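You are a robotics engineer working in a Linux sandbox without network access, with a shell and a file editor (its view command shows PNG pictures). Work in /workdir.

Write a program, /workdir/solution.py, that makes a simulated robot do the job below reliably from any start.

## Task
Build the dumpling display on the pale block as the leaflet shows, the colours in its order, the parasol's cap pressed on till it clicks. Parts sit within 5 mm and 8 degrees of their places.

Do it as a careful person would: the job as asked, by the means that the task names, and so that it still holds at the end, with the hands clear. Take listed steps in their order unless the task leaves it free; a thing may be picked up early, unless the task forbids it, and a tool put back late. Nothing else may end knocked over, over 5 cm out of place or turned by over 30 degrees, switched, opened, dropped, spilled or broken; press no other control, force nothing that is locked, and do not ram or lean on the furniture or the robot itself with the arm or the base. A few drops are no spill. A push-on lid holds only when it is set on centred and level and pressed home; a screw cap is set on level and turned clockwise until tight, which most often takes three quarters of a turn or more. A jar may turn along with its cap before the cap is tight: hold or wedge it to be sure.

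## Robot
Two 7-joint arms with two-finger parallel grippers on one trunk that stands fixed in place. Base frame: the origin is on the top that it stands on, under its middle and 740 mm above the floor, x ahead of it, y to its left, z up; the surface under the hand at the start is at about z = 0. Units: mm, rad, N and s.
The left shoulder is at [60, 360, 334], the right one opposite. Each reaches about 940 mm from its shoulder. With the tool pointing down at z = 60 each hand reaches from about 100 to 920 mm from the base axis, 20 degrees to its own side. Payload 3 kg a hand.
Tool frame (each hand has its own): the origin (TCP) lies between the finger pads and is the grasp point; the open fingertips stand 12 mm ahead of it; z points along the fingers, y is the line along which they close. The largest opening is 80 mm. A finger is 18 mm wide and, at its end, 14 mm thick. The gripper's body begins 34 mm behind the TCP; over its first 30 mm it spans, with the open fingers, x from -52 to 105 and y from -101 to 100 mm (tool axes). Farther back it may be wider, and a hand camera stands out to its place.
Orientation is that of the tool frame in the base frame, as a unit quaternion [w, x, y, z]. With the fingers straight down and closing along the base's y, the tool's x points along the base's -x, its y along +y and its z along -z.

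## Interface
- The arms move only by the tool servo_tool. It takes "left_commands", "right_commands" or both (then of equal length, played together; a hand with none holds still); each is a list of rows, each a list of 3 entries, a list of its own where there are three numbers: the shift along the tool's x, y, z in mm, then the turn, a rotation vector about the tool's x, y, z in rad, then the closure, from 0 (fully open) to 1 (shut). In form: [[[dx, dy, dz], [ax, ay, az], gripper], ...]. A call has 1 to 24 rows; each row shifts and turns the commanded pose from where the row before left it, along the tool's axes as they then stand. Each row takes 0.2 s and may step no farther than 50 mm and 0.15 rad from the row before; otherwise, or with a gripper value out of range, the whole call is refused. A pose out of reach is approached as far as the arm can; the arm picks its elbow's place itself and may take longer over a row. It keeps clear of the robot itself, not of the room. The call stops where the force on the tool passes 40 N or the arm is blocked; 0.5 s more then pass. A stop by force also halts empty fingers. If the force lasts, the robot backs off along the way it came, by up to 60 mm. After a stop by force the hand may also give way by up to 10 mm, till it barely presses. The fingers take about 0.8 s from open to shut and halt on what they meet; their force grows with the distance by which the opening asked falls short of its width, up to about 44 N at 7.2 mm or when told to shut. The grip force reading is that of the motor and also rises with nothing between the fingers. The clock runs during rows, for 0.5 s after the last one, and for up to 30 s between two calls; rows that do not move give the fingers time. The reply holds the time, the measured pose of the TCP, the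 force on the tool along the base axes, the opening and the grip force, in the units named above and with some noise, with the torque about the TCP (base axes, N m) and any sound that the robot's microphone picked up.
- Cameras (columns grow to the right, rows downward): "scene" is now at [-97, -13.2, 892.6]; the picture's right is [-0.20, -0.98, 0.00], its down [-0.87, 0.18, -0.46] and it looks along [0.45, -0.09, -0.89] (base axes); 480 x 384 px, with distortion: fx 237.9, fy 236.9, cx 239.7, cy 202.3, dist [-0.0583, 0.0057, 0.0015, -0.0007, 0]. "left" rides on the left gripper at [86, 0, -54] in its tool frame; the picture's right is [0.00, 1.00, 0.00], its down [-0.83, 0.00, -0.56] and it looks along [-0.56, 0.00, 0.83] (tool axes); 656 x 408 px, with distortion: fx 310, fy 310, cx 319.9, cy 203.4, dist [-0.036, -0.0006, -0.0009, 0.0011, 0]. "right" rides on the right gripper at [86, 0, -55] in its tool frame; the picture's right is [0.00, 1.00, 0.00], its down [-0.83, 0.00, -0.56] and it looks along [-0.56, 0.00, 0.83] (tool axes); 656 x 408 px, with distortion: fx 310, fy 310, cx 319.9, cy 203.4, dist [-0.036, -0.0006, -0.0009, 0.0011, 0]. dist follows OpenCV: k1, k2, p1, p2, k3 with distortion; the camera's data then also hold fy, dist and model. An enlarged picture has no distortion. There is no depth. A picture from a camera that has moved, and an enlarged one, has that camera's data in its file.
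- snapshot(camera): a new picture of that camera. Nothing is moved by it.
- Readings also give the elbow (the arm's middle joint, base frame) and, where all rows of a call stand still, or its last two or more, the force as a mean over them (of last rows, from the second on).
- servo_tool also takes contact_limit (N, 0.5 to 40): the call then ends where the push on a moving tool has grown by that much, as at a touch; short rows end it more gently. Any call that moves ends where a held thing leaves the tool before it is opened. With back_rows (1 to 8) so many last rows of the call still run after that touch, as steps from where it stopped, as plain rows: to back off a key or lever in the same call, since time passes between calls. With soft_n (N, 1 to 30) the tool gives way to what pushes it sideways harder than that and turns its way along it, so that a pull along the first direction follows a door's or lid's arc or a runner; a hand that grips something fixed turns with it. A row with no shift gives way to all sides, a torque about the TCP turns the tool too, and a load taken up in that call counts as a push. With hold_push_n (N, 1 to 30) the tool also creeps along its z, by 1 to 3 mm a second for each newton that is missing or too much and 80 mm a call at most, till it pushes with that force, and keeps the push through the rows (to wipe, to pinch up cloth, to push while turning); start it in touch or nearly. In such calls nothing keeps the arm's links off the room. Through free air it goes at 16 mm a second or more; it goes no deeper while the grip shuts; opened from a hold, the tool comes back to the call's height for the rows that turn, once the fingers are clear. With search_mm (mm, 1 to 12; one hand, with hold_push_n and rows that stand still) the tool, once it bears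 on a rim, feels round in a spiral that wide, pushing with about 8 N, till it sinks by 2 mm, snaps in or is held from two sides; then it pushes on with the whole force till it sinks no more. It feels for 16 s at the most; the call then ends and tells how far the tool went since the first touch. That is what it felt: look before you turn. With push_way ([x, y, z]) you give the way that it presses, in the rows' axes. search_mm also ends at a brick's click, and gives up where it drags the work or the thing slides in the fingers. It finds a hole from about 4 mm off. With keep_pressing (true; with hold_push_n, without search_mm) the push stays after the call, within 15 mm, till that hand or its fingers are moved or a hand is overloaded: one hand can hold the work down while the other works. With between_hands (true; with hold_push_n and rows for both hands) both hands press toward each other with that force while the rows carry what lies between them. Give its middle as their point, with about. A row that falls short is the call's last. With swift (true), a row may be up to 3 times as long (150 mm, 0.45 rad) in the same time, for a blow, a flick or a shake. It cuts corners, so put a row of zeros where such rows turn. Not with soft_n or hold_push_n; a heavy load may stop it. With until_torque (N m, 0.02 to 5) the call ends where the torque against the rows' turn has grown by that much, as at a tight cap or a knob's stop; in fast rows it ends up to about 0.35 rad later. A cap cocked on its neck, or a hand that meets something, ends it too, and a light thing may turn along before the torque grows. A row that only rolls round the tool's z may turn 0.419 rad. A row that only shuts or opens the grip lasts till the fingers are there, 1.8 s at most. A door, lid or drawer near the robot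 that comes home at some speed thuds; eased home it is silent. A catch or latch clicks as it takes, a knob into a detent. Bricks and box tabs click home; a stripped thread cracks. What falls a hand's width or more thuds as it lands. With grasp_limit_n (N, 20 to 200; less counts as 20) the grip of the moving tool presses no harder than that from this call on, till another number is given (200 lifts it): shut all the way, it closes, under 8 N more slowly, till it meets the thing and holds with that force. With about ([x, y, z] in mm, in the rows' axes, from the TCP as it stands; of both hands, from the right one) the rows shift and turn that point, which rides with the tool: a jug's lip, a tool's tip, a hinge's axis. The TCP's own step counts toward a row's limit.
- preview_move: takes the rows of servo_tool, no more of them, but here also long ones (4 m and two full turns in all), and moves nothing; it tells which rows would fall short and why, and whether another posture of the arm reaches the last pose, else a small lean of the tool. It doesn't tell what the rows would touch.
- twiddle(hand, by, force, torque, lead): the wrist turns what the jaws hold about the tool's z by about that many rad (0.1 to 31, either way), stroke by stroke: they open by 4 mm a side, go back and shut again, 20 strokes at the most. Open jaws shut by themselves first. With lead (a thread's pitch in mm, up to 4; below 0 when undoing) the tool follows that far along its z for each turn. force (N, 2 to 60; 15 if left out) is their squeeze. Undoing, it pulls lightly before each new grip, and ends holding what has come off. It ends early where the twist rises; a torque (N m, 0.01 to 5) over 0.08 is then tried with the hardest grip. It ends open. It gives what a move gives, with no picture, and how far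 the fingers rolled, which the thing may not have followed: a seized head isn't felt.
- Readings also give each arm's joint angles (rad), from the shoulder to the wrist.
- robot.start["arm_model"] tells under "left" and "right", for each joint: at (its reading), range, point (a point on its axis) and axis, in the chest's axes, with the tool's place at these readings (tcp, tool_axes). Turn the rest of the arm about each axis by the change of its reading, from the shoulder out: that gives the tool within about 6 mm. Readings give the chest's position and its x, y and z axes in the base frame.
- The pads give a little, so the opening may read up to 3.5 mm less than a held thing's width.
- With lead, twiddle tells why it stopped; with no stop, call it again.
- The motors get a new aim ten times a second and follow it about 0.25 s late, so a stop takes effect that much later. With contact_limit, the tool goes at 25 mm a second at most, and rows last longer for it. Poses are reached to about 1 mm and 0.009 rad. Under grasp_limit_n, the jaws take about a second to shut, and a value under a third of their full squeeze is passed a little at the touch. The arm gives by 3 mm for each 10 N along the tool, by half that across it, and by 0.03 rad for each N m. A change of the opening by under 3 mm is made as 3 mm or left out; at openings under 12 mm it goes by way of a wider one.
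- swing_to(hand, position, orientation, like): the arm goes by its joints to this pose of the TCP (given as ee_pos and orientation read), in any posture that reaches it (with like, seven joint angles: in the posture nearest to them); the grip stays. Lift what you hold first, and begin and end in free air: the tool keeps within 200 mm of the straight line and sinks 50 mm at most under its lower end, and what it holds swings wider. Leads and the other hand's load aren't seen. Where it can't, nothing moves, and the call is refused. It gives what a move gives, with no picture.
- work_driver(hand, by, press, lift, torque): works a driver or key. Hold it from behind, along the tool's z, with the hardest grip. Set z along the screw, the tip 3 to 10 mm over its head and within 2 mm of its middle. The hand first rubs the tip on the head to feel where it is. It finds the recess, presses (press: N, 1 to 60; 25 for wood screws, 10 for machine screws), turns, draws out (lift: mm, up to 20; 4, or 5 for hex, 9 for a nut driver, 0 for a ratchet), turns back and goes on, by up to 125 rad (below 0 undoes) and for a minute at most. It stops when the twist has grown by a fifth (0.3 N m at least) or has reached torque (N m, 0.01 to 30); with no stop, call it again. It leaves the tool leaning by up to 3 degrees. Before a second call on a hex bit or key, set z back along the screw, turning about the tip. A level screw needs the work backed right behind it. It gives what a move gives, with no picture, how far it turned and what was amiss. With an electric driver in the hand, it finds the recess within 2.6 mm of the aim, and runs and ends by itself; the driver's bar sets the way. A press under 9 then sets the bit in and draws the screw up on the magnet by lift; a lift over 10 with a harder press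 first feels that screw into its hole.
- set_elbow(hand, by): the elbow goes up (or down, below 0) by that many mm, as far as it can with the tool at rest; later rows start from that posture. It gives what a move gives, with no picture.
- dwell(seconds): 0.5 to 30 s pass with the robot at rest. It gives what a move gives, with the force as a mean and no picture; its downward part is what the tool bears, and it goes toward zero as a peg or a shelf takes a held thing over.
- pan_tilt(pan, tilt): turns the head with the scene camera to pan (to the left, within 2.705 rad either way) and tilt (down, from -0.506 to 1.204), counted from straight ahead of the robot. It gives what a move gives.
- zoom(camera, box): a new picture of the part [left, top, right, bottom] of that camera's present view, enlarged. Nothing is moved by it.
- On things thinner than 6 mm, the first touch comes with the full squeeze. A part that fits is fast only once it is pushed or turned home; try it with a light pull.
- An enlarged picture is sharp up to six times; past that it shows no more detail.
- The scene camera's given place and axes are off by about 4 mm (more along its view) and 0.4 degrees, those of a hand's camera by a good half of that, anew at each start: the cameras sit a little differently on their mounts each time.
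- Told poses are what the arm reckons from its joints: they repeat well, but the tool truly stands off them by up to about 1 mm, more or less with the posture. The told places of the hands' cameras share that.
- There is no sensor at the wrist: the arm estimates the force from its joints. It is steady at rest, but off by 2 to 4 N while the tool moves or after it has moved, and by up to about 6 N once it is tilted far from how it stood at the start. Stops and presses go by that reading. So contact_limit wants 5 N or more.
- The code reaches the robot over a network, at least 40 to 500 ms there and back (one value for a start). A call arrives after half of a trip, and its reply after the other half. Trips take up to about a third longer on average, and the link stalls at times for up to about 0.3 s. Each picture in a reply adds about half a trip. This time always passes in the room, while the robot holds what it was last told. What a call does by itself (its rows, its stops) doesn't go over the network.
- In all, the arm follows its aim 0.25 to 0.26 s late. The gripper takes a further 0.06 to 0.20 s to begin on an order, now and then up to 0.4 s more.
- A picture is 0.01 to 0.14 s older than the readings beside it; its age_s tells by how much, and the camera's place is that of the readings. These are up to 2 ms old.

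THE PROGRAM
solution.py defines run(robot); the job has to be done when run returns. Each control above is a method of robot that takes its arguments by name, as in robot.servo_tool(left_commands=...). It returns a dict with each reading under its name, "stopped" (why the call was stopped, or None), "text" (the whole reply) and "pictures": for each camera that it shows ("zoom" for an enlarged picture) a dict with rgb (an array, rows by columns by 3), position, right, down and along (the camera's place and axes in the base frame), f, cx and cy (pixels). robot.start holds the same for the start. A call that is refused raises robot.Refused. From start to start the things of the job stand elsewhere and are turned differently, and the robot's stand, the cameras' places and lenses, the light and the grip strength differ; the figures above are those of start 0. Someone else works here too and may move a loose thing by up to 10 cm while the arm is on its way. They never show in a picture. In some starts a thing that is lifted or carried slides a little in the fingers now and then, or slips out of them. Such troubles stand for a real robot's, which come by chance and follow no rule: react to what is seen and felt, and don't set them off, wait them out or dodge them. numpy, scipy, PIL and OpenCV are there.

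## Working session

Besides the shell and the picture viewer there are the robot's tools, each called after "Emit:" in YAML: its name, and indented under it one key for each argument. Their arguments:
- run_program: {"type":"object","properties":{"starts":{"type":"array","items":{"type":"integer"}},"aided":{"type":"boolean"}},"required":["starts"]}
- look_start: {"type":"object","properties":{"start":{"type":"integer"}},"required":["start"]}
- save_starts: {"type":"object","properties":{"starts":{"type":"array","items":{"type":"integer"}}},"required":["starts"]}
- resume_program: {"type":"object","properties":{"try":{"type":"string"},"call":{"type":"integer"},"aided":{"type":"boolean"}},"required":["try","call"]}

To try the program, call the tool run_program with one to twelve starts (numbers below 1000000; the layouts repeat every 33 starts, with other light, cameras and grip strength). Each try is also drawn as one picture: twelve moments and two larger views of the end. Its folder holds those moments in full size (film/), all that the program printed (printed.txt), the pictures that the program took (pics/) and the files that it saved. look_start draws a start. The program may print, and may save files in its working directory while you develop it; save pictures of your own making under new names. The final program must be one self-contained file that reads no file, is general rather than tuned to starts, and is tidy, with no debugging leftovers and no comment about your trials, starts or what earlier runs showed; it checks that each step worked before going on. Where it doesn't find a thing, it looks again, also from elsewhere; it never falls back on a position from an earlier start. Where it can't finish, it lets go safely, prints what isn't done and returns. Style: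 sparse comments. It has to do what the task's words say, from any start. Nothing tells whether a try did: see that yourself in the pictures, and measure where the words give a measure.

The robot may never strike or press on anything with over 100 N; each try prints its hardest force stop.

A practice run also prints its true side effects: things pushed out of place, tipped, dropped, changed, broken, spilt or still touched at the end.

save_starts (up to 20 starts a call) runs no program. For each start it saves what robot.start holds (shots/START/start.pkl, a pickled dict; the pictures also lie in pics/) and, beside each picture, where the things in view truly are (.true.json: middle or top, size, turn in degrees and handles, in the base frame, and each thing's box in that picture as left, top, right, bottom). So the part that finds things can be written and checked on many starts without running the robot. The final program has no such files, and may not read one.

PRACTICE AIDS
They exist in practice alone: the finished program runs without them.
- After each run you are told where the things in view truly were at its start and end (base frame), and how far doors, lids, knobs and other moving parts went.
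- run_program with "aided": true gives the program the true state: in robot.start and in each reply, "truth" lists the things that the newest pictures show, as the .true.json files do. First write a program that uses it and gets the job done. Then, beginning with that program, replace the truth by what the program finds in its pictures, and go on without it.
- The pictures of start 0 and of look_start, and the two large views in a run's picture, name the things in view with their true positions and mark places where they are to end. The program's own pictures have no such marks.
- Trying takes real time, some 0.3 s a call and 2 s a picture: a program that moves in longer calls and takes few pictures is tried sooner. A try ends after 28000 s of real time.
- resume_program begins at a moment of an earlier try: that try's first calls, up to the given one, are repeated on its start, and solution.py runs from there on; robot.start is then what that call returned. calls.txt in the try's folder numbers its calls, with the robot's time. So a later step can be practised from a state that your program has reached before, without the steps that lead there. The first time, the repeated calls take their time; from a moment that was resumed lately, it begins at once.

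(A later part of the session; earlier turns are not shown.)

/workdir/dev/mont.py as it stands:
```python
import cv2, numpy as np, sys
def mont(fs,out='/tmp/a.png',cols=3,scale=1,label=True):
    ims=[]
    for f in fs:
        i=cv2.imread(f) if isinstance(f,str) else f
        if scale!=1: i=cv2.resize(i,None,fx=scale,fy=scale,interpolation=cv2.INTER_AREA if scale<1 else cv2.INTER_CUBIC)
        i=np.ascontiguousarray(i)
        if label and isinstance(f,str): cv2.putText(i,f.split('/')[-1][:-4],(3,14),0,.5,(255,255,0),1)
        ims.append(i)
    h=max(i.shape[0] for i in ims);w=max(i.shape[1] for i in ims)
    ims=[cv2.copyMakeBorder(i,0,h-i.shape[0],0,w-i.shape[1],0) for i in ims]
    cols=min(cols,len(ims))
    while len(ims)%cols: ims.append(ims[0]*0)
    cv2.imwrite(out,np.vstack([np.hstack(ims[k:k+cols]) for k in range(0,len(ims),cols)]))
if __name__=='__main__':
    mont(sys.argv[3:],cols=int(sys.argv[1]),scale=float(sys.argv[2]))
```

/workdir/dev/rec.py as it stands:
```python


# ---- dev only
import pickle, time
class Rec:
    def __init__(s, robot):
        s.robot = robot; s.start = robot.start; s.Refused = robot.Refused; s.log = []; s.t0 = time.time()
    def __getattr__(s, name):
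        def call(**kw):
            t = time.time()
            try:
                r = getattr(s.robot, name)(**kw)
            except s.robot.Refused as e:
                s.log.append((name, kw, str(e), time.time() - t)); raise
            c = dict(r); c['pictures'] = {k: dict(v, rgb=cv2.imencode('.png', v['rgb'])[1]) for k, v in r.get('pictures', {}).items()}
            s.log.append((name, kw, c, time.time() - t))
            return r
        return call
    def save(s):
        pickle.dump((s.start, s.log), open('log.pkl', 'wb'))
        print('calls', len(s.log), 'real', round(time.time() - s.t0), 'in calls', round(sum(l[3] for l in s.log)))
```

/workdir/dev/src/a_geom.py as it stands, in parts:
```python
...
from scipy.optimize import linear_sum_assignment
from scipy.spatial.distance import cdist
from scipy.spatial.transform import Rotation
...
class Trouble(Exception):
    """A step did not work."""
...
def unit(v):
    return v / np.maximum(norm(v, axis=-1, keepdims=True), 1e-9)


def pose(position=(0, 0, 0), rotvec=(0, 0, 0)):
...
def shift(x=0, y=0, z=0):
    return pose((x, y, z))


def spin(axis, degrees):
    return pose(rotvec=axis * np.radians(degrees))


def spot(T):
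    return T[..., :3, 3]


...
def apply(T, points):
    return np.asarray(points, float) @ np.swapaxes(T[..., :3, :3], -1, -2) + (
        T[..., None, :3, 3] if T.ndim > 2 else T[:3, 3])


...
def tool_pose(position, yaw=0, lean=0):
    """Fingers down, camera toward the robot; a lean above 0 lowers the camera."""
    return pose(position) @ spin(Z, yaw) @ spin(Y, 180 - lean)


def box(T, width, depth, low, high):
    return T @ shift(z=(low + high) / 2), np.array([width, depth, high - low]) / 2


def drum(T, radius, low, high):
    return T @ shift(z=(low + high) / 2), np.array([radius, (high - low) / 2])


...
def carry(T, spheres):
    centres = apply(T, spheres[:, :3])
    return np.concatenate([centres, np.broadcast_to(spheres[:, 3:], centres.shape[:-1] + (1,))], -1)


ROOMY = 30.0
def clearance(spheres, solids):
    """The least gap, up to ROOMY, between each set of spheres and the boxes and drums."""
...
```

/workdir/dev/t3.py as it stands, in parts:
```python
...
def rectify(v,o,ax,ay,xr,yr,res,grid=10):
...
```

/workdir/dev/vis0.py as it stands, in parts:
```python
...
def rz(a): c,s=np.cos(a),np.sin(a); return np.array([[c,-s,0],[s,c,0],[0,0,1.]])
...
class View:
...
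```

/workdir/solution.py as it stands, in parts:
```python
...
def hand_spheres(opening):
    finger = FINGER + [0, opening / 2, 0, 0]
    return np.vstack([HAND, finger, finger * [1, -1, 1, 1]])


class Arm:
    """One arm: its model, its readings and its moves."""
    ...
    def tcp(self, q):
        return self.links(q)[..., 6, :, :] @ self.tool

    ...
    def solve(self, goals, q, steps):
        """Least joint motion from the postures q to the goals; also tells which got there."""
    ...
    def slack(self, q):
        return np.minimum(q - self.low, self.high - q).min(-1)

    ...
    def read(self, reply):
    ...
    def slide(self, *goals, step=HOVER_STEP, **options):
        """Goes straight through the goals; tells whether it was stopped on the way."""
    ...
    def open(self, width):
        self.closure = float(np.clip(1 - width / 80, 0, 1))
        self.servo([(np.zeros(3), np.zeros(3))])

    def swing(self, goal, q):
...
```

View /tmp/a.png

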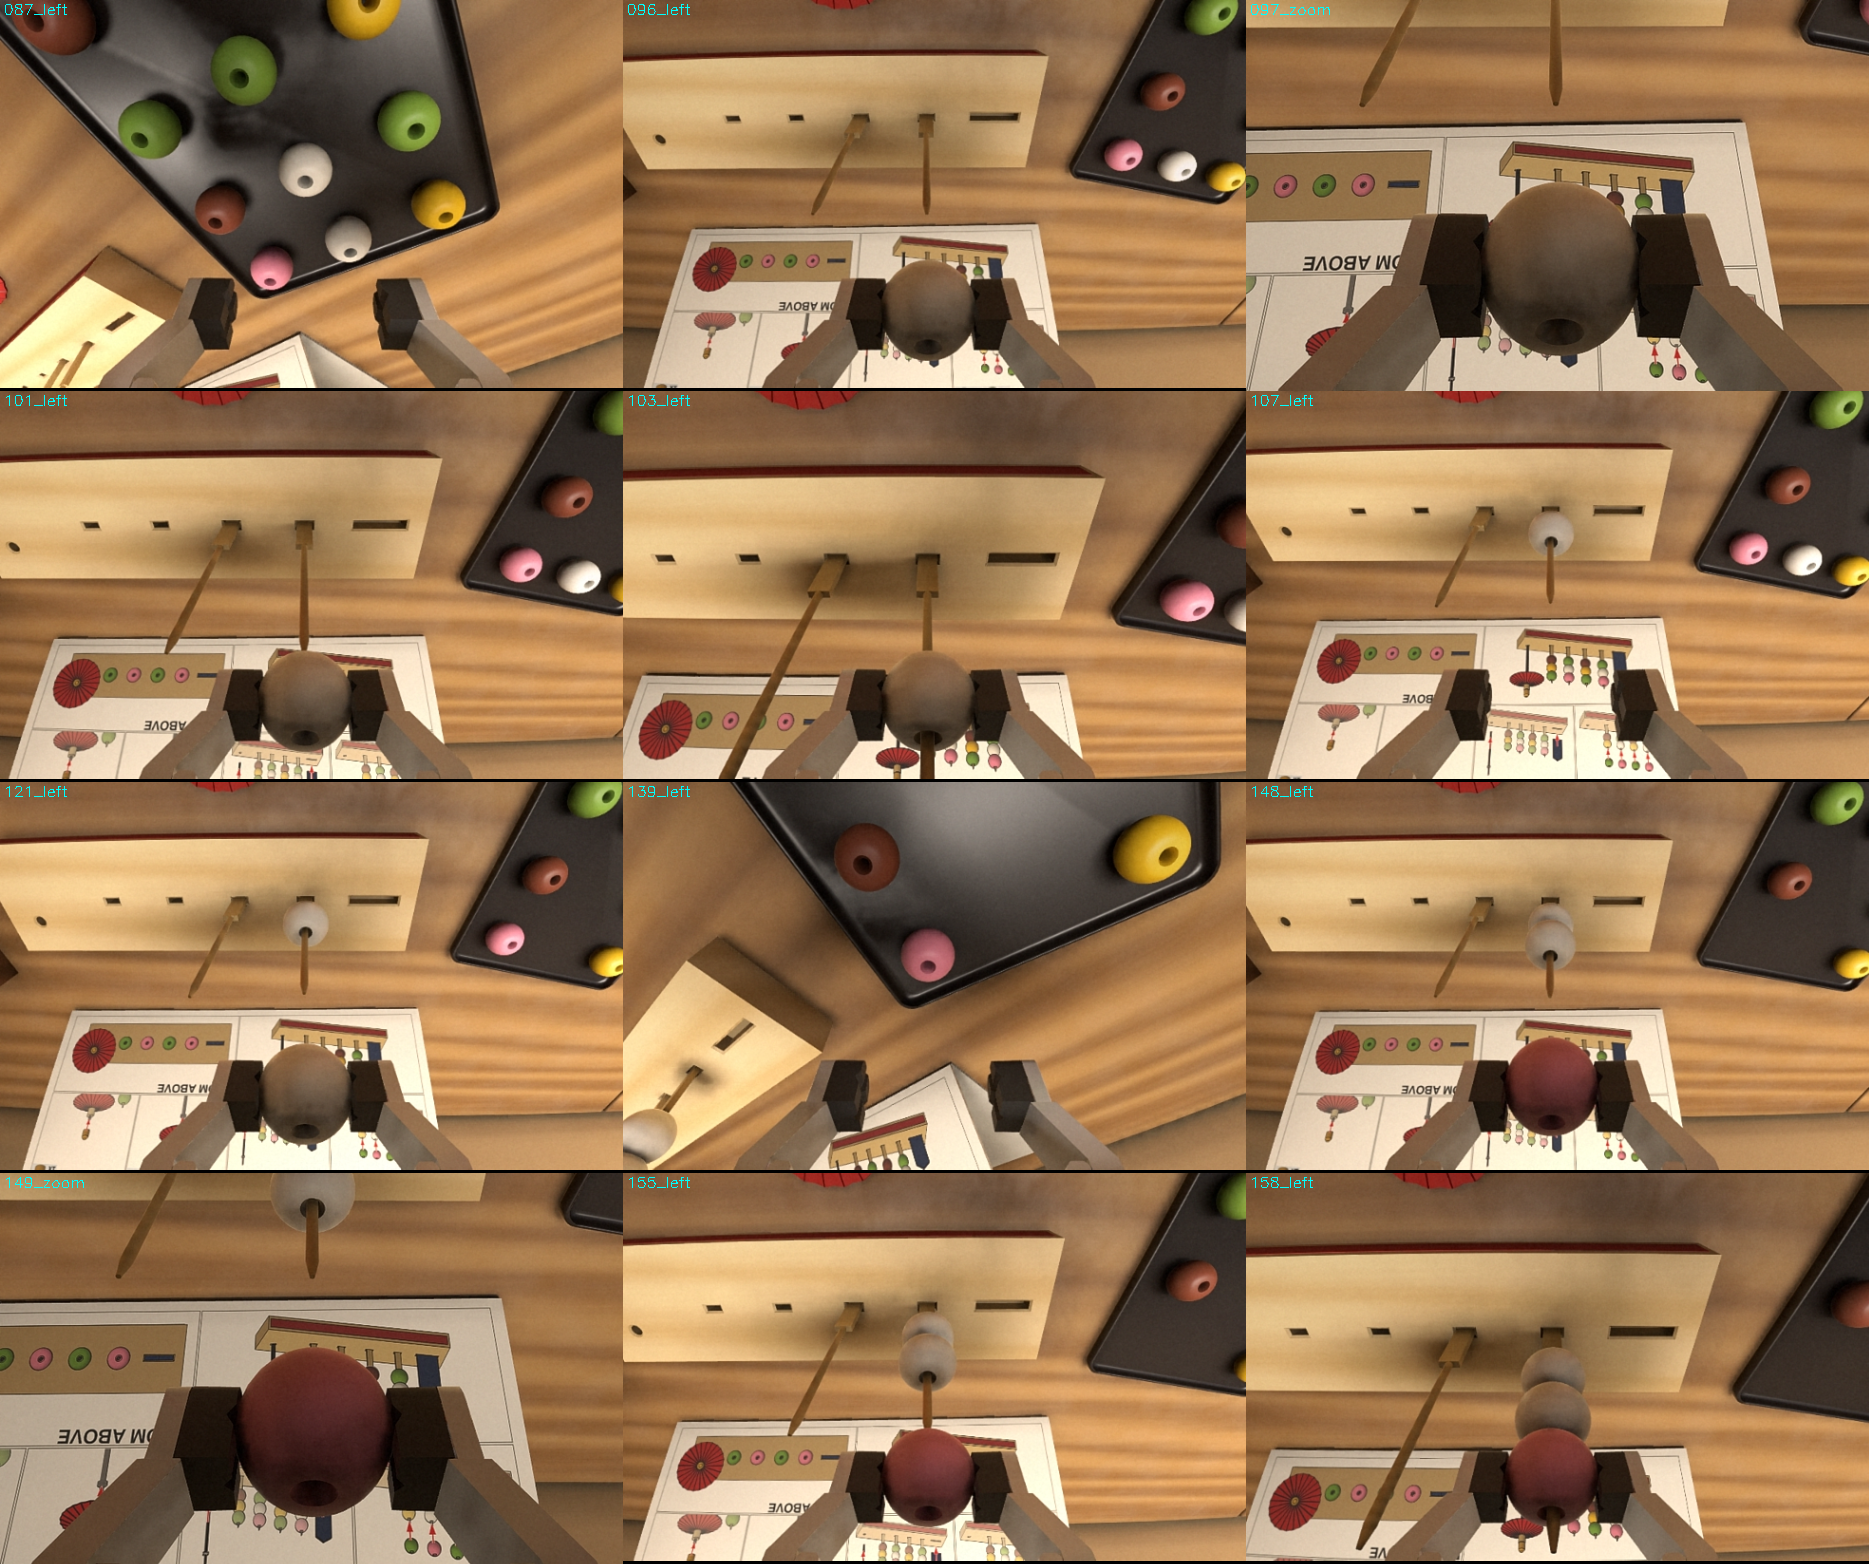

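```bash
cd /workdir; cat > /tmp/v.py <<'E'
import sys; sys.path.insert(0,'dev')
from t3 import *
X,Y,Z=np.eye(3)
V=[View(l['pic']) for l in log2]
a=rectify(V[14],[0,0,0],X,Z,(-200,200),(-20,400),.8,50)
b=rectify(V[0],[0,-360,0],X,Z,(-100,300),(-20,400),.8,50)
c=rectify(V[8],[230,-71,0],unit(np.cross(Z,[230,-71,0]-V[8].C)),Z,(-60,60),(-10,55),.15,5)
d=rectify(V[11],[260,-209,8],X,Y,(-20,20),(-20,20),.08,5)
T=np.radians(-102); e=rectify(V[12],[323,264,12],rz(T)[:,0],rz(T)[:,1],(-120,120),(-150,150),.55,10)
f=rectify(V[15],[354,257,0],unit(np.cross(Z,[354,257,0]-V[15].C)),Z,(-25,25),(-5,45),.1,5)
mont([a,b,c,d,e,f],cols=3)
print(V[14].C,V[8].C,V[11].C,V[15].C)
E
python3 /tmp/v.py
```

```text
[353.5 479.9 151.5] [150.2 149.1 128.4] [ 229.8 -208.5  195.4] [353.5 479.9 151.5]
```

View /tmp/a.png

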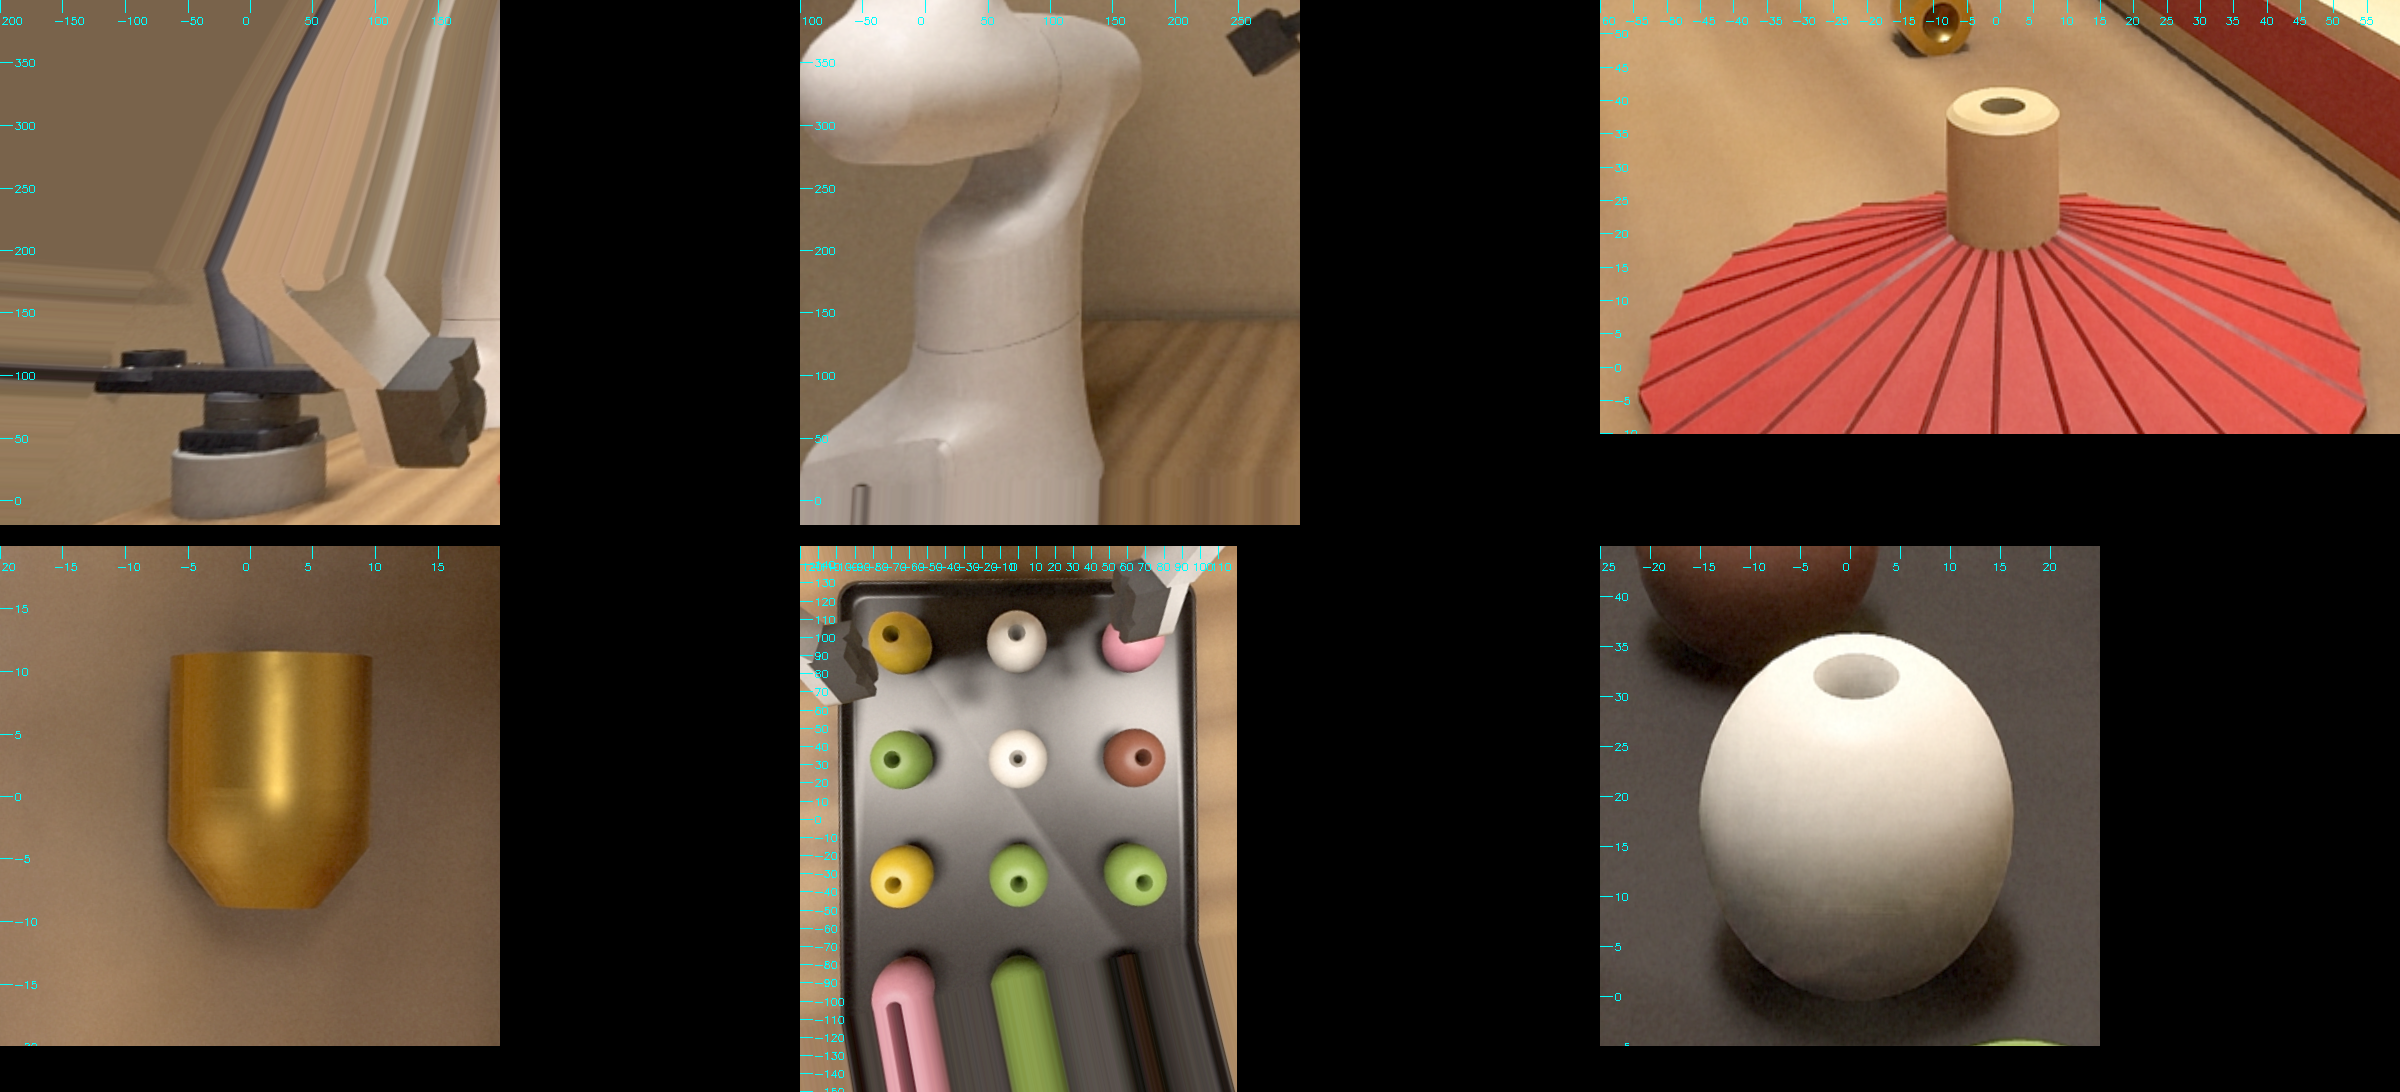

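```bash
cd /workdir/dev/src
cat > b_parts.py <<'E'
# ---------------------------------------------------------------- the kit

def ring(radius, z, count=40):
    turn = np.linspace(0, 2 * np.pi, count, endpoint=False)
    return np.stack([radius * np.cos(turn), radius * np.sin(turn), np.full(count, z)], 1)


def rectangle(width, depth, z, x=0):
    return np.array([[-1, -1, 0], [1, -1, 0], [1, 1, 0], [-1, 1, 0]]) * [width / 2, depth / 2, 0] + [x, 0, z]


class Shape:
    """Convex pieces along z, each a list of (half width, z) and a thickness, or None if round.

    Marks are flat outlines on the surface, each with the way that it faces.
    """

    def __init__(self, *pieces, marks=()):
        self.pieces, self.marks = pieces, marks
        self.round = all(depth is None for _, depth in pieces)
        self.length = max(profile[-1][1] for profile, _ in pieces)
        self.corners = [np.vstack([ring(r, z) if depth is None else rectangle(2 * r, depth, z) for r, z in profile])
                        for profile, depth in pieces]

    def layers(self, height):
        for profile, depth in self.pieces:
            r, z = np.transpose(profile)
            cuts = np.linspace(z[0], z[-1], int((z[-1] - z[0]) / height) + 2)
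            for low, high in zip(cuts, cuts[1:]):
                yield np.interp(np.linspace(low, high, 9), z, r).max(), depth, low, high

    def solids(self, T):
        return [drum(T, r, low, high) if depth is None else box(T, 2 * r, depth, low, high)
                for r, depth, low, high in self.layers(7 if self is CANOPY else 200)]

    def spheres(self):
        points = [ring(r, (low + high) / 2, int(r / 3) + 3) if depth is None else rectangle(2 * r, depth, (low + high) / 2)
                  for r, depth, low, high in self.layers(18)]
        points = np.vstack(points + [[0, 0, 0]])
        return np.hstack([points, np.ones((len(points), 1))])


BLOCK_TOP = RACK_TOP = 32
STICK_SLOTS = [shift(x, 0, 10) for x in (-88, -33, 22, 77)]
SIGN_SLOT = shift(-144.4, 0, 18)
POLE_HOLE = shift(151, 18, 10)
RACK_STICKS = [shift(x, -30, 10) for x in (-65.5, -20.3, 25, 70)]
RACK_SIGN = shift(-45, 32, 18)
RACK_POLE = shift(47, 32, 10)
SHOULDER, COLLAR, TRAY_FLOOR = 57.5, 152, 4
ROWS = [("green", "brown", "green", "brown"), ("white", "yellow", "white", "yellow"), ("pink", "green", "pink", "green")]

STICK = Shape(([(5.5, 0), (5.5, 58)], 4), ([(2, 58), (2, 143), (.8, 150)], None))
DUMPLING = Shape(([(15.8 * np.cos(t), 13.5 + 14.05 * np.sin(t)) for t in np.linspace(-1.29, 1.29, 15)], None),
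                 marks=[(ring(4.4, 27), Z), (ring(4.4, 0), -Z)])
SIGN = Shape(([(20, 0), (20, 78), (.2, 90)], 6))
POLE = Shape(([(3.9, 0), (3.9, 148)], None), ([(7.5, 148), (7.5, COLLAR)], None),
             ([(2.95, COLLAR), (2.95, 182.5), (1.6, 184)], None))
CANOPY = Shape(([(52.6, 0), (52.6, 1), (8, 20)], None), ([(8.3, 19), (8.3, 37), (7.3, 38)], None),
               marks=[(ring(3.5, 38), Z)])
CAP = Shape(([(8, 0), (8, 15), (4, 20)], None))


E
cat > d_plan.py <<'E'
# ---------------------------------------------------------------- planning

NO_LOAD = np.zeros((0, 4))


def crowding(gap):
    return 12 * (1 - np.clip(gap, 0, ROOMY) / ROOMY) ** 6 + np.where(gap > 0, 0, np.inf)


def robot_clearance(arm, q, hand, solids, other):
    """Gaps at the postures q: of the arm to the room, and of arm and hand to the robot."""
    links = arm.spheres(q, (2, 4, 5))
    outer = np.concatenate([arm.spheres(q, (4, 5)), carry(arm.tcp(q), hand)], 1)
    own = arm.spheres(q, (0,))
    to_own = norm(outer[:, :, None, :3] - own[:, None, :, :3], axis=-1) - outer[:, :, None, 3] - own[:, None, :, 3]
    moving = np.concatenate([links, outer], 1)
    to_other = cdist(moving[..., :3].reshape(-1, 3), other[:, :3]) - other[:, 3]
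    to_other = to_other.min(1).reshape(moving.shape[:2]) - moving[..., 3]
    return np.min([clearance(links, solids), to_own.min((1, 2)) - 8, to_other.min(1) - 15], 0)


def rate(arm, routes, hand, solids, other, bias=0):
    """Cost of each straight route of the tool, and the posture for its outer end.

    A route lists tool poses from the work outward. Only promising routes are solved for.
    """
    cost = np.full(len(routes), np.inf)
    postures = np.zeros((len(routes), 7))
    rough = crowding(clearance(carry(routes, hand), solids).min(1)) + bias
    order = [i for i in np.argsort(rough) if np.isfinite(rough[i])]
    for batch in (order[i:i + 60] for i in range(0, len(order), 60)):
        if rough[batch[0]] > cost.min() + 2:
            break
        seeds = arm.seeds(routes[batch, 0])
        owner = np.repeat(batch, seeds.shape[1])
        q = seeds.reshape(-1, 7)
        worst = np.zeros(len(q))
        for k in range(routes.shape[1]):
            before = q
            q, reached = arm.solve(routes[owner, k], q, 6 if k else 16)
            keep = reached & (arm.slack(q) > .09) & (q[:, 3] > .8) & ((k == 0) | (norm(q - before, axis=1) < .7))
            q, owner, worst = q[keep], owner[keep], worst[keep]
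            if not len(q):
                break
            strain = 4 * np.maximum(0, 1 - arm.slack(q) / .3) ** 2 + 3 * np.maximum(0, 1.3 - q[:, 3])
            worst = np.maximum(worst, crowding(robot_clearance(arm, q, hand, solids, other)) + strain)
        total = rough[owner] + worst + .3 * np.abs(q - arm.q).max(1) + .5 * np.abs(q[:, 2]) + .2 * np.abs(q[:, 4])
        for i in np.argsort(-total):
            cost[owner[i]], postures[owner[i]] = total[i], q[i]
    return cost, postures


def swing_is_clear(arm, a, b, hand, solids, other):
    q = np.linspace(a, b, int(np.abs(b - a).sum() * 25) + 3)
    tool = arm.tcp(q)
    path = spot(tool)
    gap = np.minimum(clearance(carry(tool, hand), solids), robot_clearance(arm, q, hand, solids, other))
    run = np.r_[0, np.cumsum(norm(np.diff(path, axis=0), axis=1))]
    need = np.minimum(20, np.minimum(gap[0] + .08 * run, gap[-1] + .08 * (run[-1] - run)) - 1)
    bulge = norm(path - np.linspace(path[0], path[-1], len(q)), axis=1).max()
    return (gap >= need).all() and bulge < 170 and path[:, 2].min() > min(path[0, 2], path[-1, 2]) - 40


def find_way(arm, goal, hand, solids, other):
    """Postures to swing through, so as to reach the posture goal without touching anything."""
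    ends = np.array([arm.q, goal])
    stops = []
    for up, inward in itertools.product((50, 110, 190, 280), (0, 1)):
        poses = shift(z=up) @ arm.tcp(ends)
        poses[:, :2, 3] += inward * unit([400, 0] - poses[:, :2, 3]) * up / 2
        q, reached = arm.solve(poses, ends, 12)
        stops += list(q[reached])
    for share, height, reach in itertools.product((.25, .5, .75), (320, 450, 580), (330, 450)):
        q = (ends[0] + share * (ends[1] - ends[0]))[None]
        middle = arm.tcp(q)
        middle[0, :3, 3] = arm.shoulder * [1, 1, 0] + unit((spot(middle[0]) - arm.shoulder) * [1, 1, 0]) * reach + Z * height
        q, reached = arm.solve(middle, q, 12)
        stops += list(q[reached])
    nodes = np.array([*ends, *[q for q in stops if arm.slack(q) > .06]])
    places = spot(arm.tcp(nodes))
    length = cdist(nodes, nodes, "chebyshev") + cdist(places, places) / 1000 + .4
    clear = set()
    while True:
        _, previous = dijkstra(np.where(np.isfinite(length), length, 0), indices=0, return_predecessors=True)
        if previous[1] < 0:
            raise Trouble(f"no free way for the {arm.side} arm")
        way = [1]
        while way[0]:
            way.insert(0, previous[way[0]])
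        for leg in zip(way, way[1:]):
            if leg not in clear and not swing_is_clear(arm, *nodes[list(leg)], hand, solids, other):
                length[leg] = np.inf
                break
            clear.add(leg)
        else:
            return nodes[way[1:]]


E
sed -i 's/^from scipy.spatial.distance import cdist/from scipy.sparse.csgraph import dijkstra\nfrom scipy.spatial.distance import cdist/' a_geom.py
python3 - <<'E'
import re
s=open('a_geom.py').read()
s=s.replace('''    return np.asarray(points, float) @ np.swapaxes(T[..., :3, :3], -1, -2) + (
        T[..., None, :3, 3] if T.ndim > 2 else T[:3, 3])
''','''    origin = T[..., None, :3, 3] if T.ndim > 2 else spot(T)
    return np.asarray(points, float) @ np.swapaxes(T[..., :3, :3], -1, -2) + origin
''')
open('a_geom.py','w').write(s)
E
cd /workdir; cat > dev/probe2.py <<'E'
np.set_printoptions(precision=1,suppress=True)
def run(robot):
    s=pickle.load(open('/workdir/shots/3/start.pkl','rb'))
    r=Rec(robot); r.start=dict(s,**robot.start)
    try: go(r)
    finally: r.save()
def say(a,tag):
    print(len(a.robot.log),tag,'t',a.reply['t'],spot(a.pose),'w',a.width,'F',a.force,(a.reply['stopped'] or '')[:90], [l for l in a.reply['text'].split('\n') if 'sound' in l or 'heard' in l or 'click' in l])
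def shot(a,P=None,k=3):
    a.robot.snapshot(camera=a.side)
    if P is not None:
        v=apply(inv(a.pose),P)-[86,0,-54.5]; v=np.array([[0,1,0],[-.826,0,-.563],[-.563,0,.826]])@v
        u=v[:2]/v[2]*310+[320,203]; w=np.array([328,204])/k; u=np.clip(u,w,[656,408]-w)
        a.robot.zoom(camera=a.side,box=[int(x) for x in (*(u-w),*(u+w))])
block=shift(360,-95)@spin(Z,-90); rack=shift(415,-437)@spin(Z,-81)
W=dict(room=[box(np.eye(4),3000,3000,-100,0),box(shift(0,-790),3000,220,0,2000),box(shift(830),220,3000,0,2000),box(shift(-30),200,130,0,1000),box(shift(601,-83),200,430,0,265),drum(shift(60,360),80,0,140),drum(shift(60,-360),80,0,140)],
 block=[box(block,360,96,0,32)],rack=[box(rack,180,110,0,32)],sign=SIGN.solids(rack@RACK_SIGN),pole=POLE.solids(rack@RACK_POLE),canopy=CANOPY.solids(shift(230,-71)))
for k in (1,2,3): W[k]=STICK.solids(rack@RACK_STICKS[k]@spin(X,1.6))
def solids(*skip): return [s for k,v in W.items() if k not in skip for s in v]
def oth(a):
    o=ARMS[1-ARMS.index(a)]; return np.vstack([o.spheres(o.q),carry(o.pose,hand_spheres(80))])
def goto(a,works,rise,opening,load=NO_LOAD,skip=(),bias=0):
    works=np.array(works); routes=np.stack([shift(z=h)@works for h in (0,rise/2,rise)],1)
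    t=time.time(); c,q=rate(a,routes,hand_spheres(opening),solids(*skip),oth(a),bias); i=c.argmin(); assert np.isfinite(c[i])
    way=find_way(a,q[i],np.vstack([hand_spheres(opening),load]),solids(*skip) if len(load) else solids(),oth(a)); print('plan',i,c[i].round(2),q[i].round(2),len(way),round(time.time()-t,1))
    for w in way[:-1]: a.swing(a.tcp(w),w)
    a.swing(routes[i,-1],q[i]); return works[i]
def pick(a,name,shape,T,grasps,opening,rise=100):
    a.open(opening); G=goto(a,grasps,rise,opening,skip=(name,)); shot(a,spot(G))
    a.slide(shift(z=30)@G); a.slide(G,step=8,contact_limit=10); say(a,'down'); a.open(0); say(a,'shut')
    inh=inv(a.pose)@T; a.slide(shift(z=30)@a.pose,step=6); say(a,'out'); a.slide(shift(z=90)@a.pose); del W[name]
    return inh,carry(inh,shape.spheres())
def go(r):
    global ARMS
    ARMS=L,R=Arm(r,'left'),Arm(r,'right'); R.closure=1
    P=R.pose
    R.slide(shift(z=-32)@P,step=2,contact_limit=18); say(R,'in18'); shot(R,(360,-7,32),5)
    for off,opt in (((1,0),{}),((0,-1.5),{}),((0,1),dict(soft_n=4))):
        R.slide(shift(*off,0)@P,step=10); say(R,'up')
        R.slide(shift(*off,-32)@P,step=2,contact_limit=18,**opt); say(R,f'in {off} {opt}')
    R.open(24); R.slide(shift(z=80)@R.pose); W[0]=STICK.solids(block@STICK_SLOTS[0])
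    # pole
    T=rack@RACK_POLE
    inh,load=pick(R,'pole',POLE,T,[tool_pose(apply(T,[0,0,168]),y) for y in (0,15,-15)],26)
    D=block@POLE_HOLE
    G=goto(R,[D@spin(Z,y)@inv(inh) for y in range(0,360,15)],40,8,load); shot(R,spot(D)+Z*35,4)
    R.slide(shift(z=26)@G); R.slide(shift(z=-6)@G,step=2,contact_limit=18); say(R,'pole in'); print(apply(R.pose,spot(inh)))
    R.open(26); R.slide(shift(z=80)@R.pose); shot(R,spot(D)+Z*170); W['pole']=POLE.solids(D)
    # canopy
    T=shift(230,-71)
    inh,load=pick(R,'canopy',CANOPY,T,[tool_pose((230,-71,34),y) for y in range(0,360,15)],36)
    C=D@shift(z=COLLAR-18)
    G=goto(R,[C@spin(Z,y)@inv(inh) for y in range(0,360,15)],90,16,load); shot(R,spot(R.pose),2)
    H=shift(z=110)@G@shift(-60); R.slide(H); shot(R,spot(D)+Z*170); R.slide(shift(z=110)@G,shift(z=40)@G)
    R.slide(shift(z=-8)@G,step=2,contact_limit=8); say(R,'canopy on'); print(apply(R.pose,spot(inh))); shot(R)
    R.open(36); R.slide(shift(z=80)@R.pose); shot(R,spot(D)+Z*170); W['canopy']=CANOPY.solids(C)
    goto(R,[tool_pose((430,-380,620))],1,36)
    # cap
    T=shift(260,-209,8)@spin(Z,-91)@spin(Y,90)@shift(z=-10); W['cap']=CAP.solids(T)
    inh,load=pick(L,'cap',CAP,T,[tool_pose((260,-211,15),89,10)],36)
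    C=D@shift(z=172)
    G=goto(L,[C@spin(Z,y)@inv(inh) for y in range(0,360,15)],45,16,load); shot(L,spot(L.pose),3)
    L.slide(shift(z=18)@G); shot(L,spot(L.pose),3); print('ready',len(r.log))
    L.slide(shift(z=-6)@G,step=2,contact_limit=8); say(L,'cap on'); print(apply(L.pose,spot(inh))); shot(L,spot(L.pose),3)
    L.slide(shift(z=-12)@G,step=1.5,contact_limit=30); say(L,'cap pressed'); print(apply(L.pose,spot(inh))); print(L.reply['text'][-300:]); shot(L,spot(L.pose),3)
    L.open(36); L.slide(shift(z=60)@L.pose); shot(L,spot(D)+Z*180)
E
cat dev/src/[a-d]_*.py dev/rec.py dev/probe2.py > solution.py
cat > dev/fake.py <<'E'
import pickle,numpy as np
from scipy.spatial.transform import Rotation
class Fake:
    """kinematic stand-in, to catch coding slips before a real try"""
    class Refused(Exception): pass
    def __init__(s,S,start):
        s.S=S; s.start=start; s.state=dict(start); s.arms={k:S.Arm(s,k) for k in ('left','right')}
    def put(s,side,T,q):
        x,y,z,w=Rotation.from_matrix(T[:3,:3]).as_quat()
        s.state.update({side+'_ee_pos':T[:3,3].tolist(),side+'_orientation':[w,x,y,z],side+'_joint angles':list(q),'pictures':{}}); s.arms[side].read(s.state)
    def servo_tool(s,**k):
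        for side,a in s.arms.items():
            for d,w,g in k.get(side+'_commands',[]):
                T=a.pose@s.S.pose(d,w); q,ok=a.solve(T[None],a.q[None],5)
                if not ok[0] or a.slack(q)[0]<.03: print('FAKE short',side,T[:3,3],q)
                s.state[side+'_gripper_width']=80*(1-g); s.put(side,T,q[0])
        return dict(s.state,pictures={})
    def swing_to(s,hand,position,orientation,like):
        w,x,y,z=orientation; s.put(hand,s.S.pose(position,Rotation.from_quat([x,y,z,w]).as_rotvec()),like); return dict(s.state)
    def snapshot(s,**k): return dict(pictures={})
    zoom=snapshot
E
python3 - <<'E' 2>&1 | cut -c1-150 | grep -v -E "down|shut|out|up|in "
import sys,pickle,os; sys.path.insert(0,'dev')
import solution as S; from fake import Fake
s,log=pickle.load(open('runs/012_start3/log.pkl','rb'))
os.chdir('/tmp'); S.run(Fake(S,dict(s,**log[31][2])))
E
```

```text
1 in18 t 32.0 [360.6  -7.3 134.9] w 0 F [ 2.8 -0.3 -0.9]  []
plan 2 0.35 [-0.3 -0.3 -0.   2.6 -0.   0.9 -0. ] 2 0.2
plan 1 1.47 [ 0.3 -0.5  0.   2.9  0.   0.7  0.5] 2 0.3
[ 378. -246.    4.]
plan 0 1.97 [ 1.1 -0.2 -0.1  2.9 -0.   0.4  1.1] 1 0.2
plan 4 5.3 [ 0.3 -0.6  0.   2.8  0.   0.9  0.9] 2 0.3
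50 canopy on t 32.0 [ 378. -246.  170.] w 0.0 F [ 2.8 -0.3 -0.9]  []
[ 378. -246.  136.]
plan 0 0.34 [-0.1 -0.5  0.1  1.8  0.   1.8 -0.1] 1 0.1
Traceback (most recent call last):
AssertionError
```

```bash
cd /workdir; python3 - <<'E'
import sys,pickle,os; sys.path.insert(0,'dev')
import solution as S; from solution import *; from fake import Fake
s,log=pickle.load(open('runs/012_start3/log.pkl','rb'))
f=Fake(S,dict(s,**log[72][2])); S.ARMS=L,R=Arm(f,'left'),Arm(f,'right')
del W['canopy']
for a in (L,R):
 for y,l in [(89,0),(89,10),(89,15),(-91,-30),(-91,-40),(-91,0)]:
  G=tool_pose((260,-211,15),y,l); routes=np.stack([shift(z=h)@G[None] for h in (0,50,100)],1)
  c,q=rate(a,routes,hand_spheres(36),solids(),oth(a)); S0=a.seeds(G[None])[0]; qq,ok=a.solve(np.tile(G,(11,1,1)),S0,20)
  print(a.side,y,l,c,q,clearance(carry(routes,hand_spheres(36)),solids()),ok.sum(),a.slack(qq).max().round(2),robot_clearance(a,qq,hand_spheres(36),solids(),oth(a)).max())
E
```

```text
left 89 0 [7.6] [[ 0.9  0.5  0.3  2.  -0.2  0.7 -3.3]] [[ 3. 30. 30.]] 5 0.72 30.0
left 89 10 [8.2] [[ 0.8  0.6  0.5  1.8 -0.4  1.  -3.2]] [[ 2.6 30.  30. ]] 5 0.65 30.0
left 89 15 [8.4] [[ 0.8  0.7  0.5  1.8 -0.4  1.1 -3.2]] [[ 2.5 30.  30. ]] 5 0.63 30.0
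left -91 -30 [12.8] [[ 0.8  0.9  0.7  1.5 -0.6  1.5  0. ]] [[ 2.4 30.  30. ]] 11 0.8 30.0
left -91 -40 [inf] [[0. 0. 0. 0. 0. 0. 0.]] [[-0.8 30.  30. ]] 11 0.66 22.80206177873299
left -91 0 [6.9] [[ 0.9  0.5  0.3  2.  -0.3  0.7 -0.2]] [[ 3. 30. 30.]] 11 1.03 30.0
right 89 0 [inf] [[0. 0. 0. 0. 0. 0. 0.]] [[ 3. 30. 30.]] 5 0.24 30.0
right 89 10 [inf] [[0. 0. 0. 0. 0. 0. 0.]] [[ 2.6 30.  30. ]] 7 0.27 30.0
right 89 15 [9.1] [[-0.6  0.   0.7  2.8 -2.3 -0.3  1. ]] [[ 2.5 30.  30. ]] 7 0.26 30.0
right -91 -30 [inf] [[ 1.9 -0.4 -2.   2.9 -2.3 -0.2 -2.6]] [[ 2.4 30.  30. ]] 9 0.26 30.0
right -91 -40 [inf] [[0. 0. 0. 0. 0. 0. 0.]] [[-0.8 30.  30. ]] 8 0.17 30.0
right -91 0 [inf] [[0. 0. 0. 0. 0. 0. 0.]] [[ 3. 30. 30.]] 4 0.18 30.0
```

```bash
cd /workdir; python3 - <<'E'
s=open('dev/probe2.py').read()
cap='''    T=shift(260,-209,8)@spin(Z,-91)@spin(Y,90)@shift(z=-10); W['cap']=CAP.solids(T)
    inh,load=pick(L,'cap',CAP,T,[tool_pose((260,-211,15),89,10)],36)
'''
s=s.replace(cap,'    inh,load=ci,cl\n')
s=s.replace("    # pole\n","    goto(R,[tool_pose((430,-380,620))],1,36)\n"+cap+"    ci,cl=inh,load; goto(L,[tool_pose((430,380,620))],1,16)\n")
open('dev/probe2.py','w').write(s)
E
cat dev/src/[a-d]_*.py dev/rec.py dev/probe2.py > solution.py
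python3 - <<'E' 2>&1 | cut -c1-150 | grep -v -E "down|shut|out|up|in "
import sys,pickle,os; sys.path.insert(0,'dev')
import solution as S; from fake import Fake
s,log=pickle.load(open('runs/012_start3/log.pkl','rb'))
os.chdir('/tmp'); S.run(Fake(S,dict(s,**log[31][2])))
E
sed -n 30,34p runs/012_start3/calls.txt
```

```text
1 in18 t 32.0 [360.6  -7.3 134.9] w 0 F [ 2.8 -0.3 -0.9]  []
plan 0 0.35 [-0.1 -0.5  0.1  1.8  0.   1.8 -0.1] 1 0.1
plan 0 8.17 [ 0.8  0.6  0.5  1.9 -0.4  1.  -3.2] 2 0.1
plan 0 0.97 [-0.1 -0.5  0.1  1.8  0.   1.8 -0.1] 2 0.1
plan 1 0.28 [-0.3 -0.3  0.   2.6  0.   0.9 -0.6] 1 0.1
plan 4 1.48 [ 0.3 -0.5 -0.   2.9 -0.   0.7 -0.8] 2 0.2
[ 378. -246.    4.]
plan 5 1.98 [ 1.1 -0.2 -0.1  2.9 -0.   0.4 -0.2] 1 0.1
plan 7 5.3 [ 1.  -0.7 -0.7  2.8 -0.5  1.  -0.8] 1 0.2
60 canopy on t 32.0 [ 378. -246.  170.] w 0.0 F [ 2.8 -0.3 -0.9]  []
[ 378. -246.  136.]
plan 0 0.34 [ 0.  -0.5 -0.1  1.8 -0.   1.8 -0. ] 1 0.1
plan 5 6.21 [ 0.9  0.5  0.4  2.  -2.   1.2 -0.7] 2 0.2
ready 73
74 cap on t 32.0 [ 371.2 -244.2  188. ] w 0.0 F [ 1.7  0.9 -0.3]  []
[ 378. -246.  176.]
77 cap pressed t 32.0 [ 371.2 -244.2  182. ] w 0.0 F [ 1.7  0.9 -0.3]  []
[ 378. -246.  170.]
ght_joint angles: [0.838, 0.035, 0.024, 2.515, 0.035, 0.597, 0.836]
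right_elbow: [120.9, -289.0, 647.0]
chest position: [-0.0, -0.0, 334.2]
chest axes: [[1.0, 0.0, 0.0], [0.0, 1.0, 0.0], [0.0, 0.0, 1.0]]
head pan, tilt: [-0.152, 1.059]
30 30.5 s servo_tool
31 31.3 s servo_tool
32 32.0 s servo_tool
33 32.0 s snapshot
34 32.1 s zoom
```

Emit:
resume_program:
  try: "012_start3"
  call: 32

```text
start 3: the program ran to its end; ended at 135 s after 84 calls; force stops 0; side effects: none; picture: runs/013_start3/film.png
truly, at the start (base frame, mm): bamboo stick middle [372.0, -378.0, 85.0], turned -81.0 degrees; bamboo stick middle [379.0, -422.0, 85.0], turned -81.0 degrees; bamboo stick middle [386.0, -467.0, 85.0], turned -81.0 degrees; bamboo stick middle [393.0, -511.0, 85.0], turned -81.0 degrees; green dumpling middle [281.0, 209.0, 18.0], turned -102.0 degrees; white dumpling middle [415.0, 245.0, 18.0], turned -102.0 degrees; pink dumpling middle [245.0, 343.0, 18.0], turned -102.0 degrees; brown dumpling middle [341.0, 197.0, 18.0], turned -102.0 degrees; yellow dumpling middle [305.0, 331.0, 18.0], turned -102.0 degrees; green dumpling middle [366.0, 318.0, 18.0], turned -102.0 degrees; green dumpling middle [232.0, 282.0, 18.0], turned -102.0 degrees; white dumpling middle [354.0, 257.0, 18.0], turned -102.0 degrees; pink dumpling middle [402.0, 184.0, 18.0], turned -102.0 degrees; brown dumpling middle [220.0, 221.0, 18.0], turned -102.0 degrees; yellow dumpling middle [427.0, 306.0, 18.0], turned -102.0 degrees; green dumpling middle [293.0, 270.0, 18.0], turned -102.0 degrees
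truly, at the end (base frame, mm): bamboo stick middle [360.0, -7.0, 85.0], turned -90.0 degrees; bamboo stick middle [379.0, -422.0, 85.0], turned -81.0 degrees; bamboo stick middle [386.0, -467.0, 85.0], turned -81.0 degrees; bamboo stick middle [393.0, -511.0, 85.0], turned -81.0 degrees; green dumpling middle [281.0, 209.0, 18.0], turned -102.0 degrees; white dumpling middle [415.0, 245.0, 18.0], turned -102.0 degrees; pink dumpling middle [245.0, 343.0, 18.0], turned -102.0 degrees; brown dumpling middle [341.0, 197.0, 18.0], turned -102.0 degrees; yellow dumpling middle [305.0, 331.0, 18.0], turned -102.0 degrees; green dumpling middle [232.0, 282.0, 18.0], turned -102.0 degrees; white dumpling middle [354.0, 257.0, 18.0], turned -102.0 degrees; pink dumpling middle [402.0, 184.0, 18.0], turned -102.0 degrees; brown dumpling middle [220.0, 221.0, 18.0], turned -102.0 degrees; yellow dumpling middle [427.0, 306.0, 18.0], turned -102.0 degrees; green dumpling middle [293.0, 270.0, 18.0], turned -102.0 degrees; blue sign middle [440.0, -388.0, 63.0], turned -81.0 degrees
row 9 (right hand): the force on the tool changed by as much as was asked; the  []
4 up t 35.2 [361.5  -8.2 166.9] w 3.2 F [ 1.6  0.1 -0.7]  []
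5 in (1, 0) {} t 39.1 [361.2  -6.4 140.7] w 3.2 F [ 0.6 -1.4 13.3]  []
6 up t 40.3 [359.9  -9.9 161.5] w 3.2 F [ 1.7  0.5 -1.4]  []
7 in (0, -1.5) {} t 43.6 [361.8  -7.2 140.7] w 3.2 F [ 0.6 -0.8 13.3]  []
8 up t 44.8 [360.2  -7.2 161.2] w 3.2 F [ 1.8  0.8 -1.4]  []
9 in (0, 1) {'soft_n': 4} t 48.1 [361.9  -6.3 140.7] w 3.2 F [ 0.3 -1.8 13.3]  []
plan 0 0.36 [-0.1 -0.5  0.1  1.8  0.   1.8 -0.1] 1 0.3
plan 0 8.17 [ 0.8  0.6  0.5  1.9 -0.4  1.  -3.2] 2 0.3
19 down t 63.9 [ 259.8 -211.6   16.4] w 35.8 F [1.8 2.3 1. ]  []
20 shut t 64.8 [ 259.8 -211.6   16.2] w 15.0 F [ 0.6  2.7 -0.5]  []
21 out t 66.3 [ 259.5 -211.2   45.5] w 15.0 F [ 1.3  1.4 -3.3]  []
plan 0 0.96 [-0.1 -0.5  0.1  1.8  0.   1.8 -0.1] 2 0.2
plan 1 0.28 [-0.3 -0.3  0.   2.6  0.   0.9 -0.6] 1 0.2
30 down t 79.9 [ 453.8 -477.7  177.5] w 27.2 F [ 0.3 -0.1 -0.8]  []
31 shut t 81.1 [ 453.8 -477.7  177.5] w 5.0 F [ 0.2 -0.2 -0.7]  []
32 out t 82.8 [ 453.3 -477.8  207.7] w 5.0 F [ 2.1  0.2 -2. ]  []
plan 4 1.51 [ 0.3 -0.5 -0.   2.9  0.   0.7 -0.8] 2 0.3
39 pole in t 91.6 [ 378.8 -245.   177.2] w 5.2 F [ 1.1 -0.7 14.5]  []
[ 380.1 -245.4    9.7]
plan 5 1.97 [ 1.1 -0.2 -0.1  2.9 -0.   0.4 -0.2] 1 0.4
49 down t 100.6 [230.2 -71.   33.5] w 36.3 F [ 1.4 -0.4 -1.7]  []
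50 shut t 101.5 [230.2 -71.   33.4] w 16.0 F [ 1.6 -0.3 -1.6]  []
51 out t 103.0 [229.7 -71.3  63.6] w 16.0 F [ 0.5  0.1 -1.8]  []
plan 6 5.46 [ 0.3 -0.6 -0.   2.8 -0.   0.9 -1. ] 2 0.4
61 canopy on t 115.0 [ 378.  -245.9  179.2] w 16.0 F [ 1.8  0.6 -0.1] stopped in row 24 (right hand): the force on the tool changed by as much as was asked; the []
[ 377.8 -245.9  145.8]
plan 0 0.34 [-0.1 -0.5  0.1  1.8  0.   1.8 -0.1] 1 0.2
plan 5 5.64 [ 0.9  0.5  0.4  2.  -2.   1.2 -0.7] 2 0.3
ready 74
75 cap on t 128.6 [ 370.7 -243.7  197.2] w 14.8 F [0.1 0.5 0. ] stopped in row 12 (left hand): the force on the tool changed by as much as was asked; the  ['heard: snap']
[ 378.6 -245.7  184.6]
78 cap pressed t 131.3 [ 371.  -246.7  196.1] w 14.8 F [-1.2  3.3 24. ]  []
[ 379.2 -248.7  183.6]
es: [-0.115, -0.469, 0.042, 1.791, 0.016, 1.822, -0.075]
right_elbow: [-7.9, -349.0, 653.1]
left joints allow a turn about the tool's z of: [2.967, -3.142]
chest position: [-0.1, 0.1, 334.2]
chest axes: [[1.0, 0.0, 0.0003], [0.0, 1.0, -0.0002], [-0.0003, 0.0002, 1.0]]
head pan, tilt: [-0.152, 1.059]
calls 84 real 197 in calls 195
```

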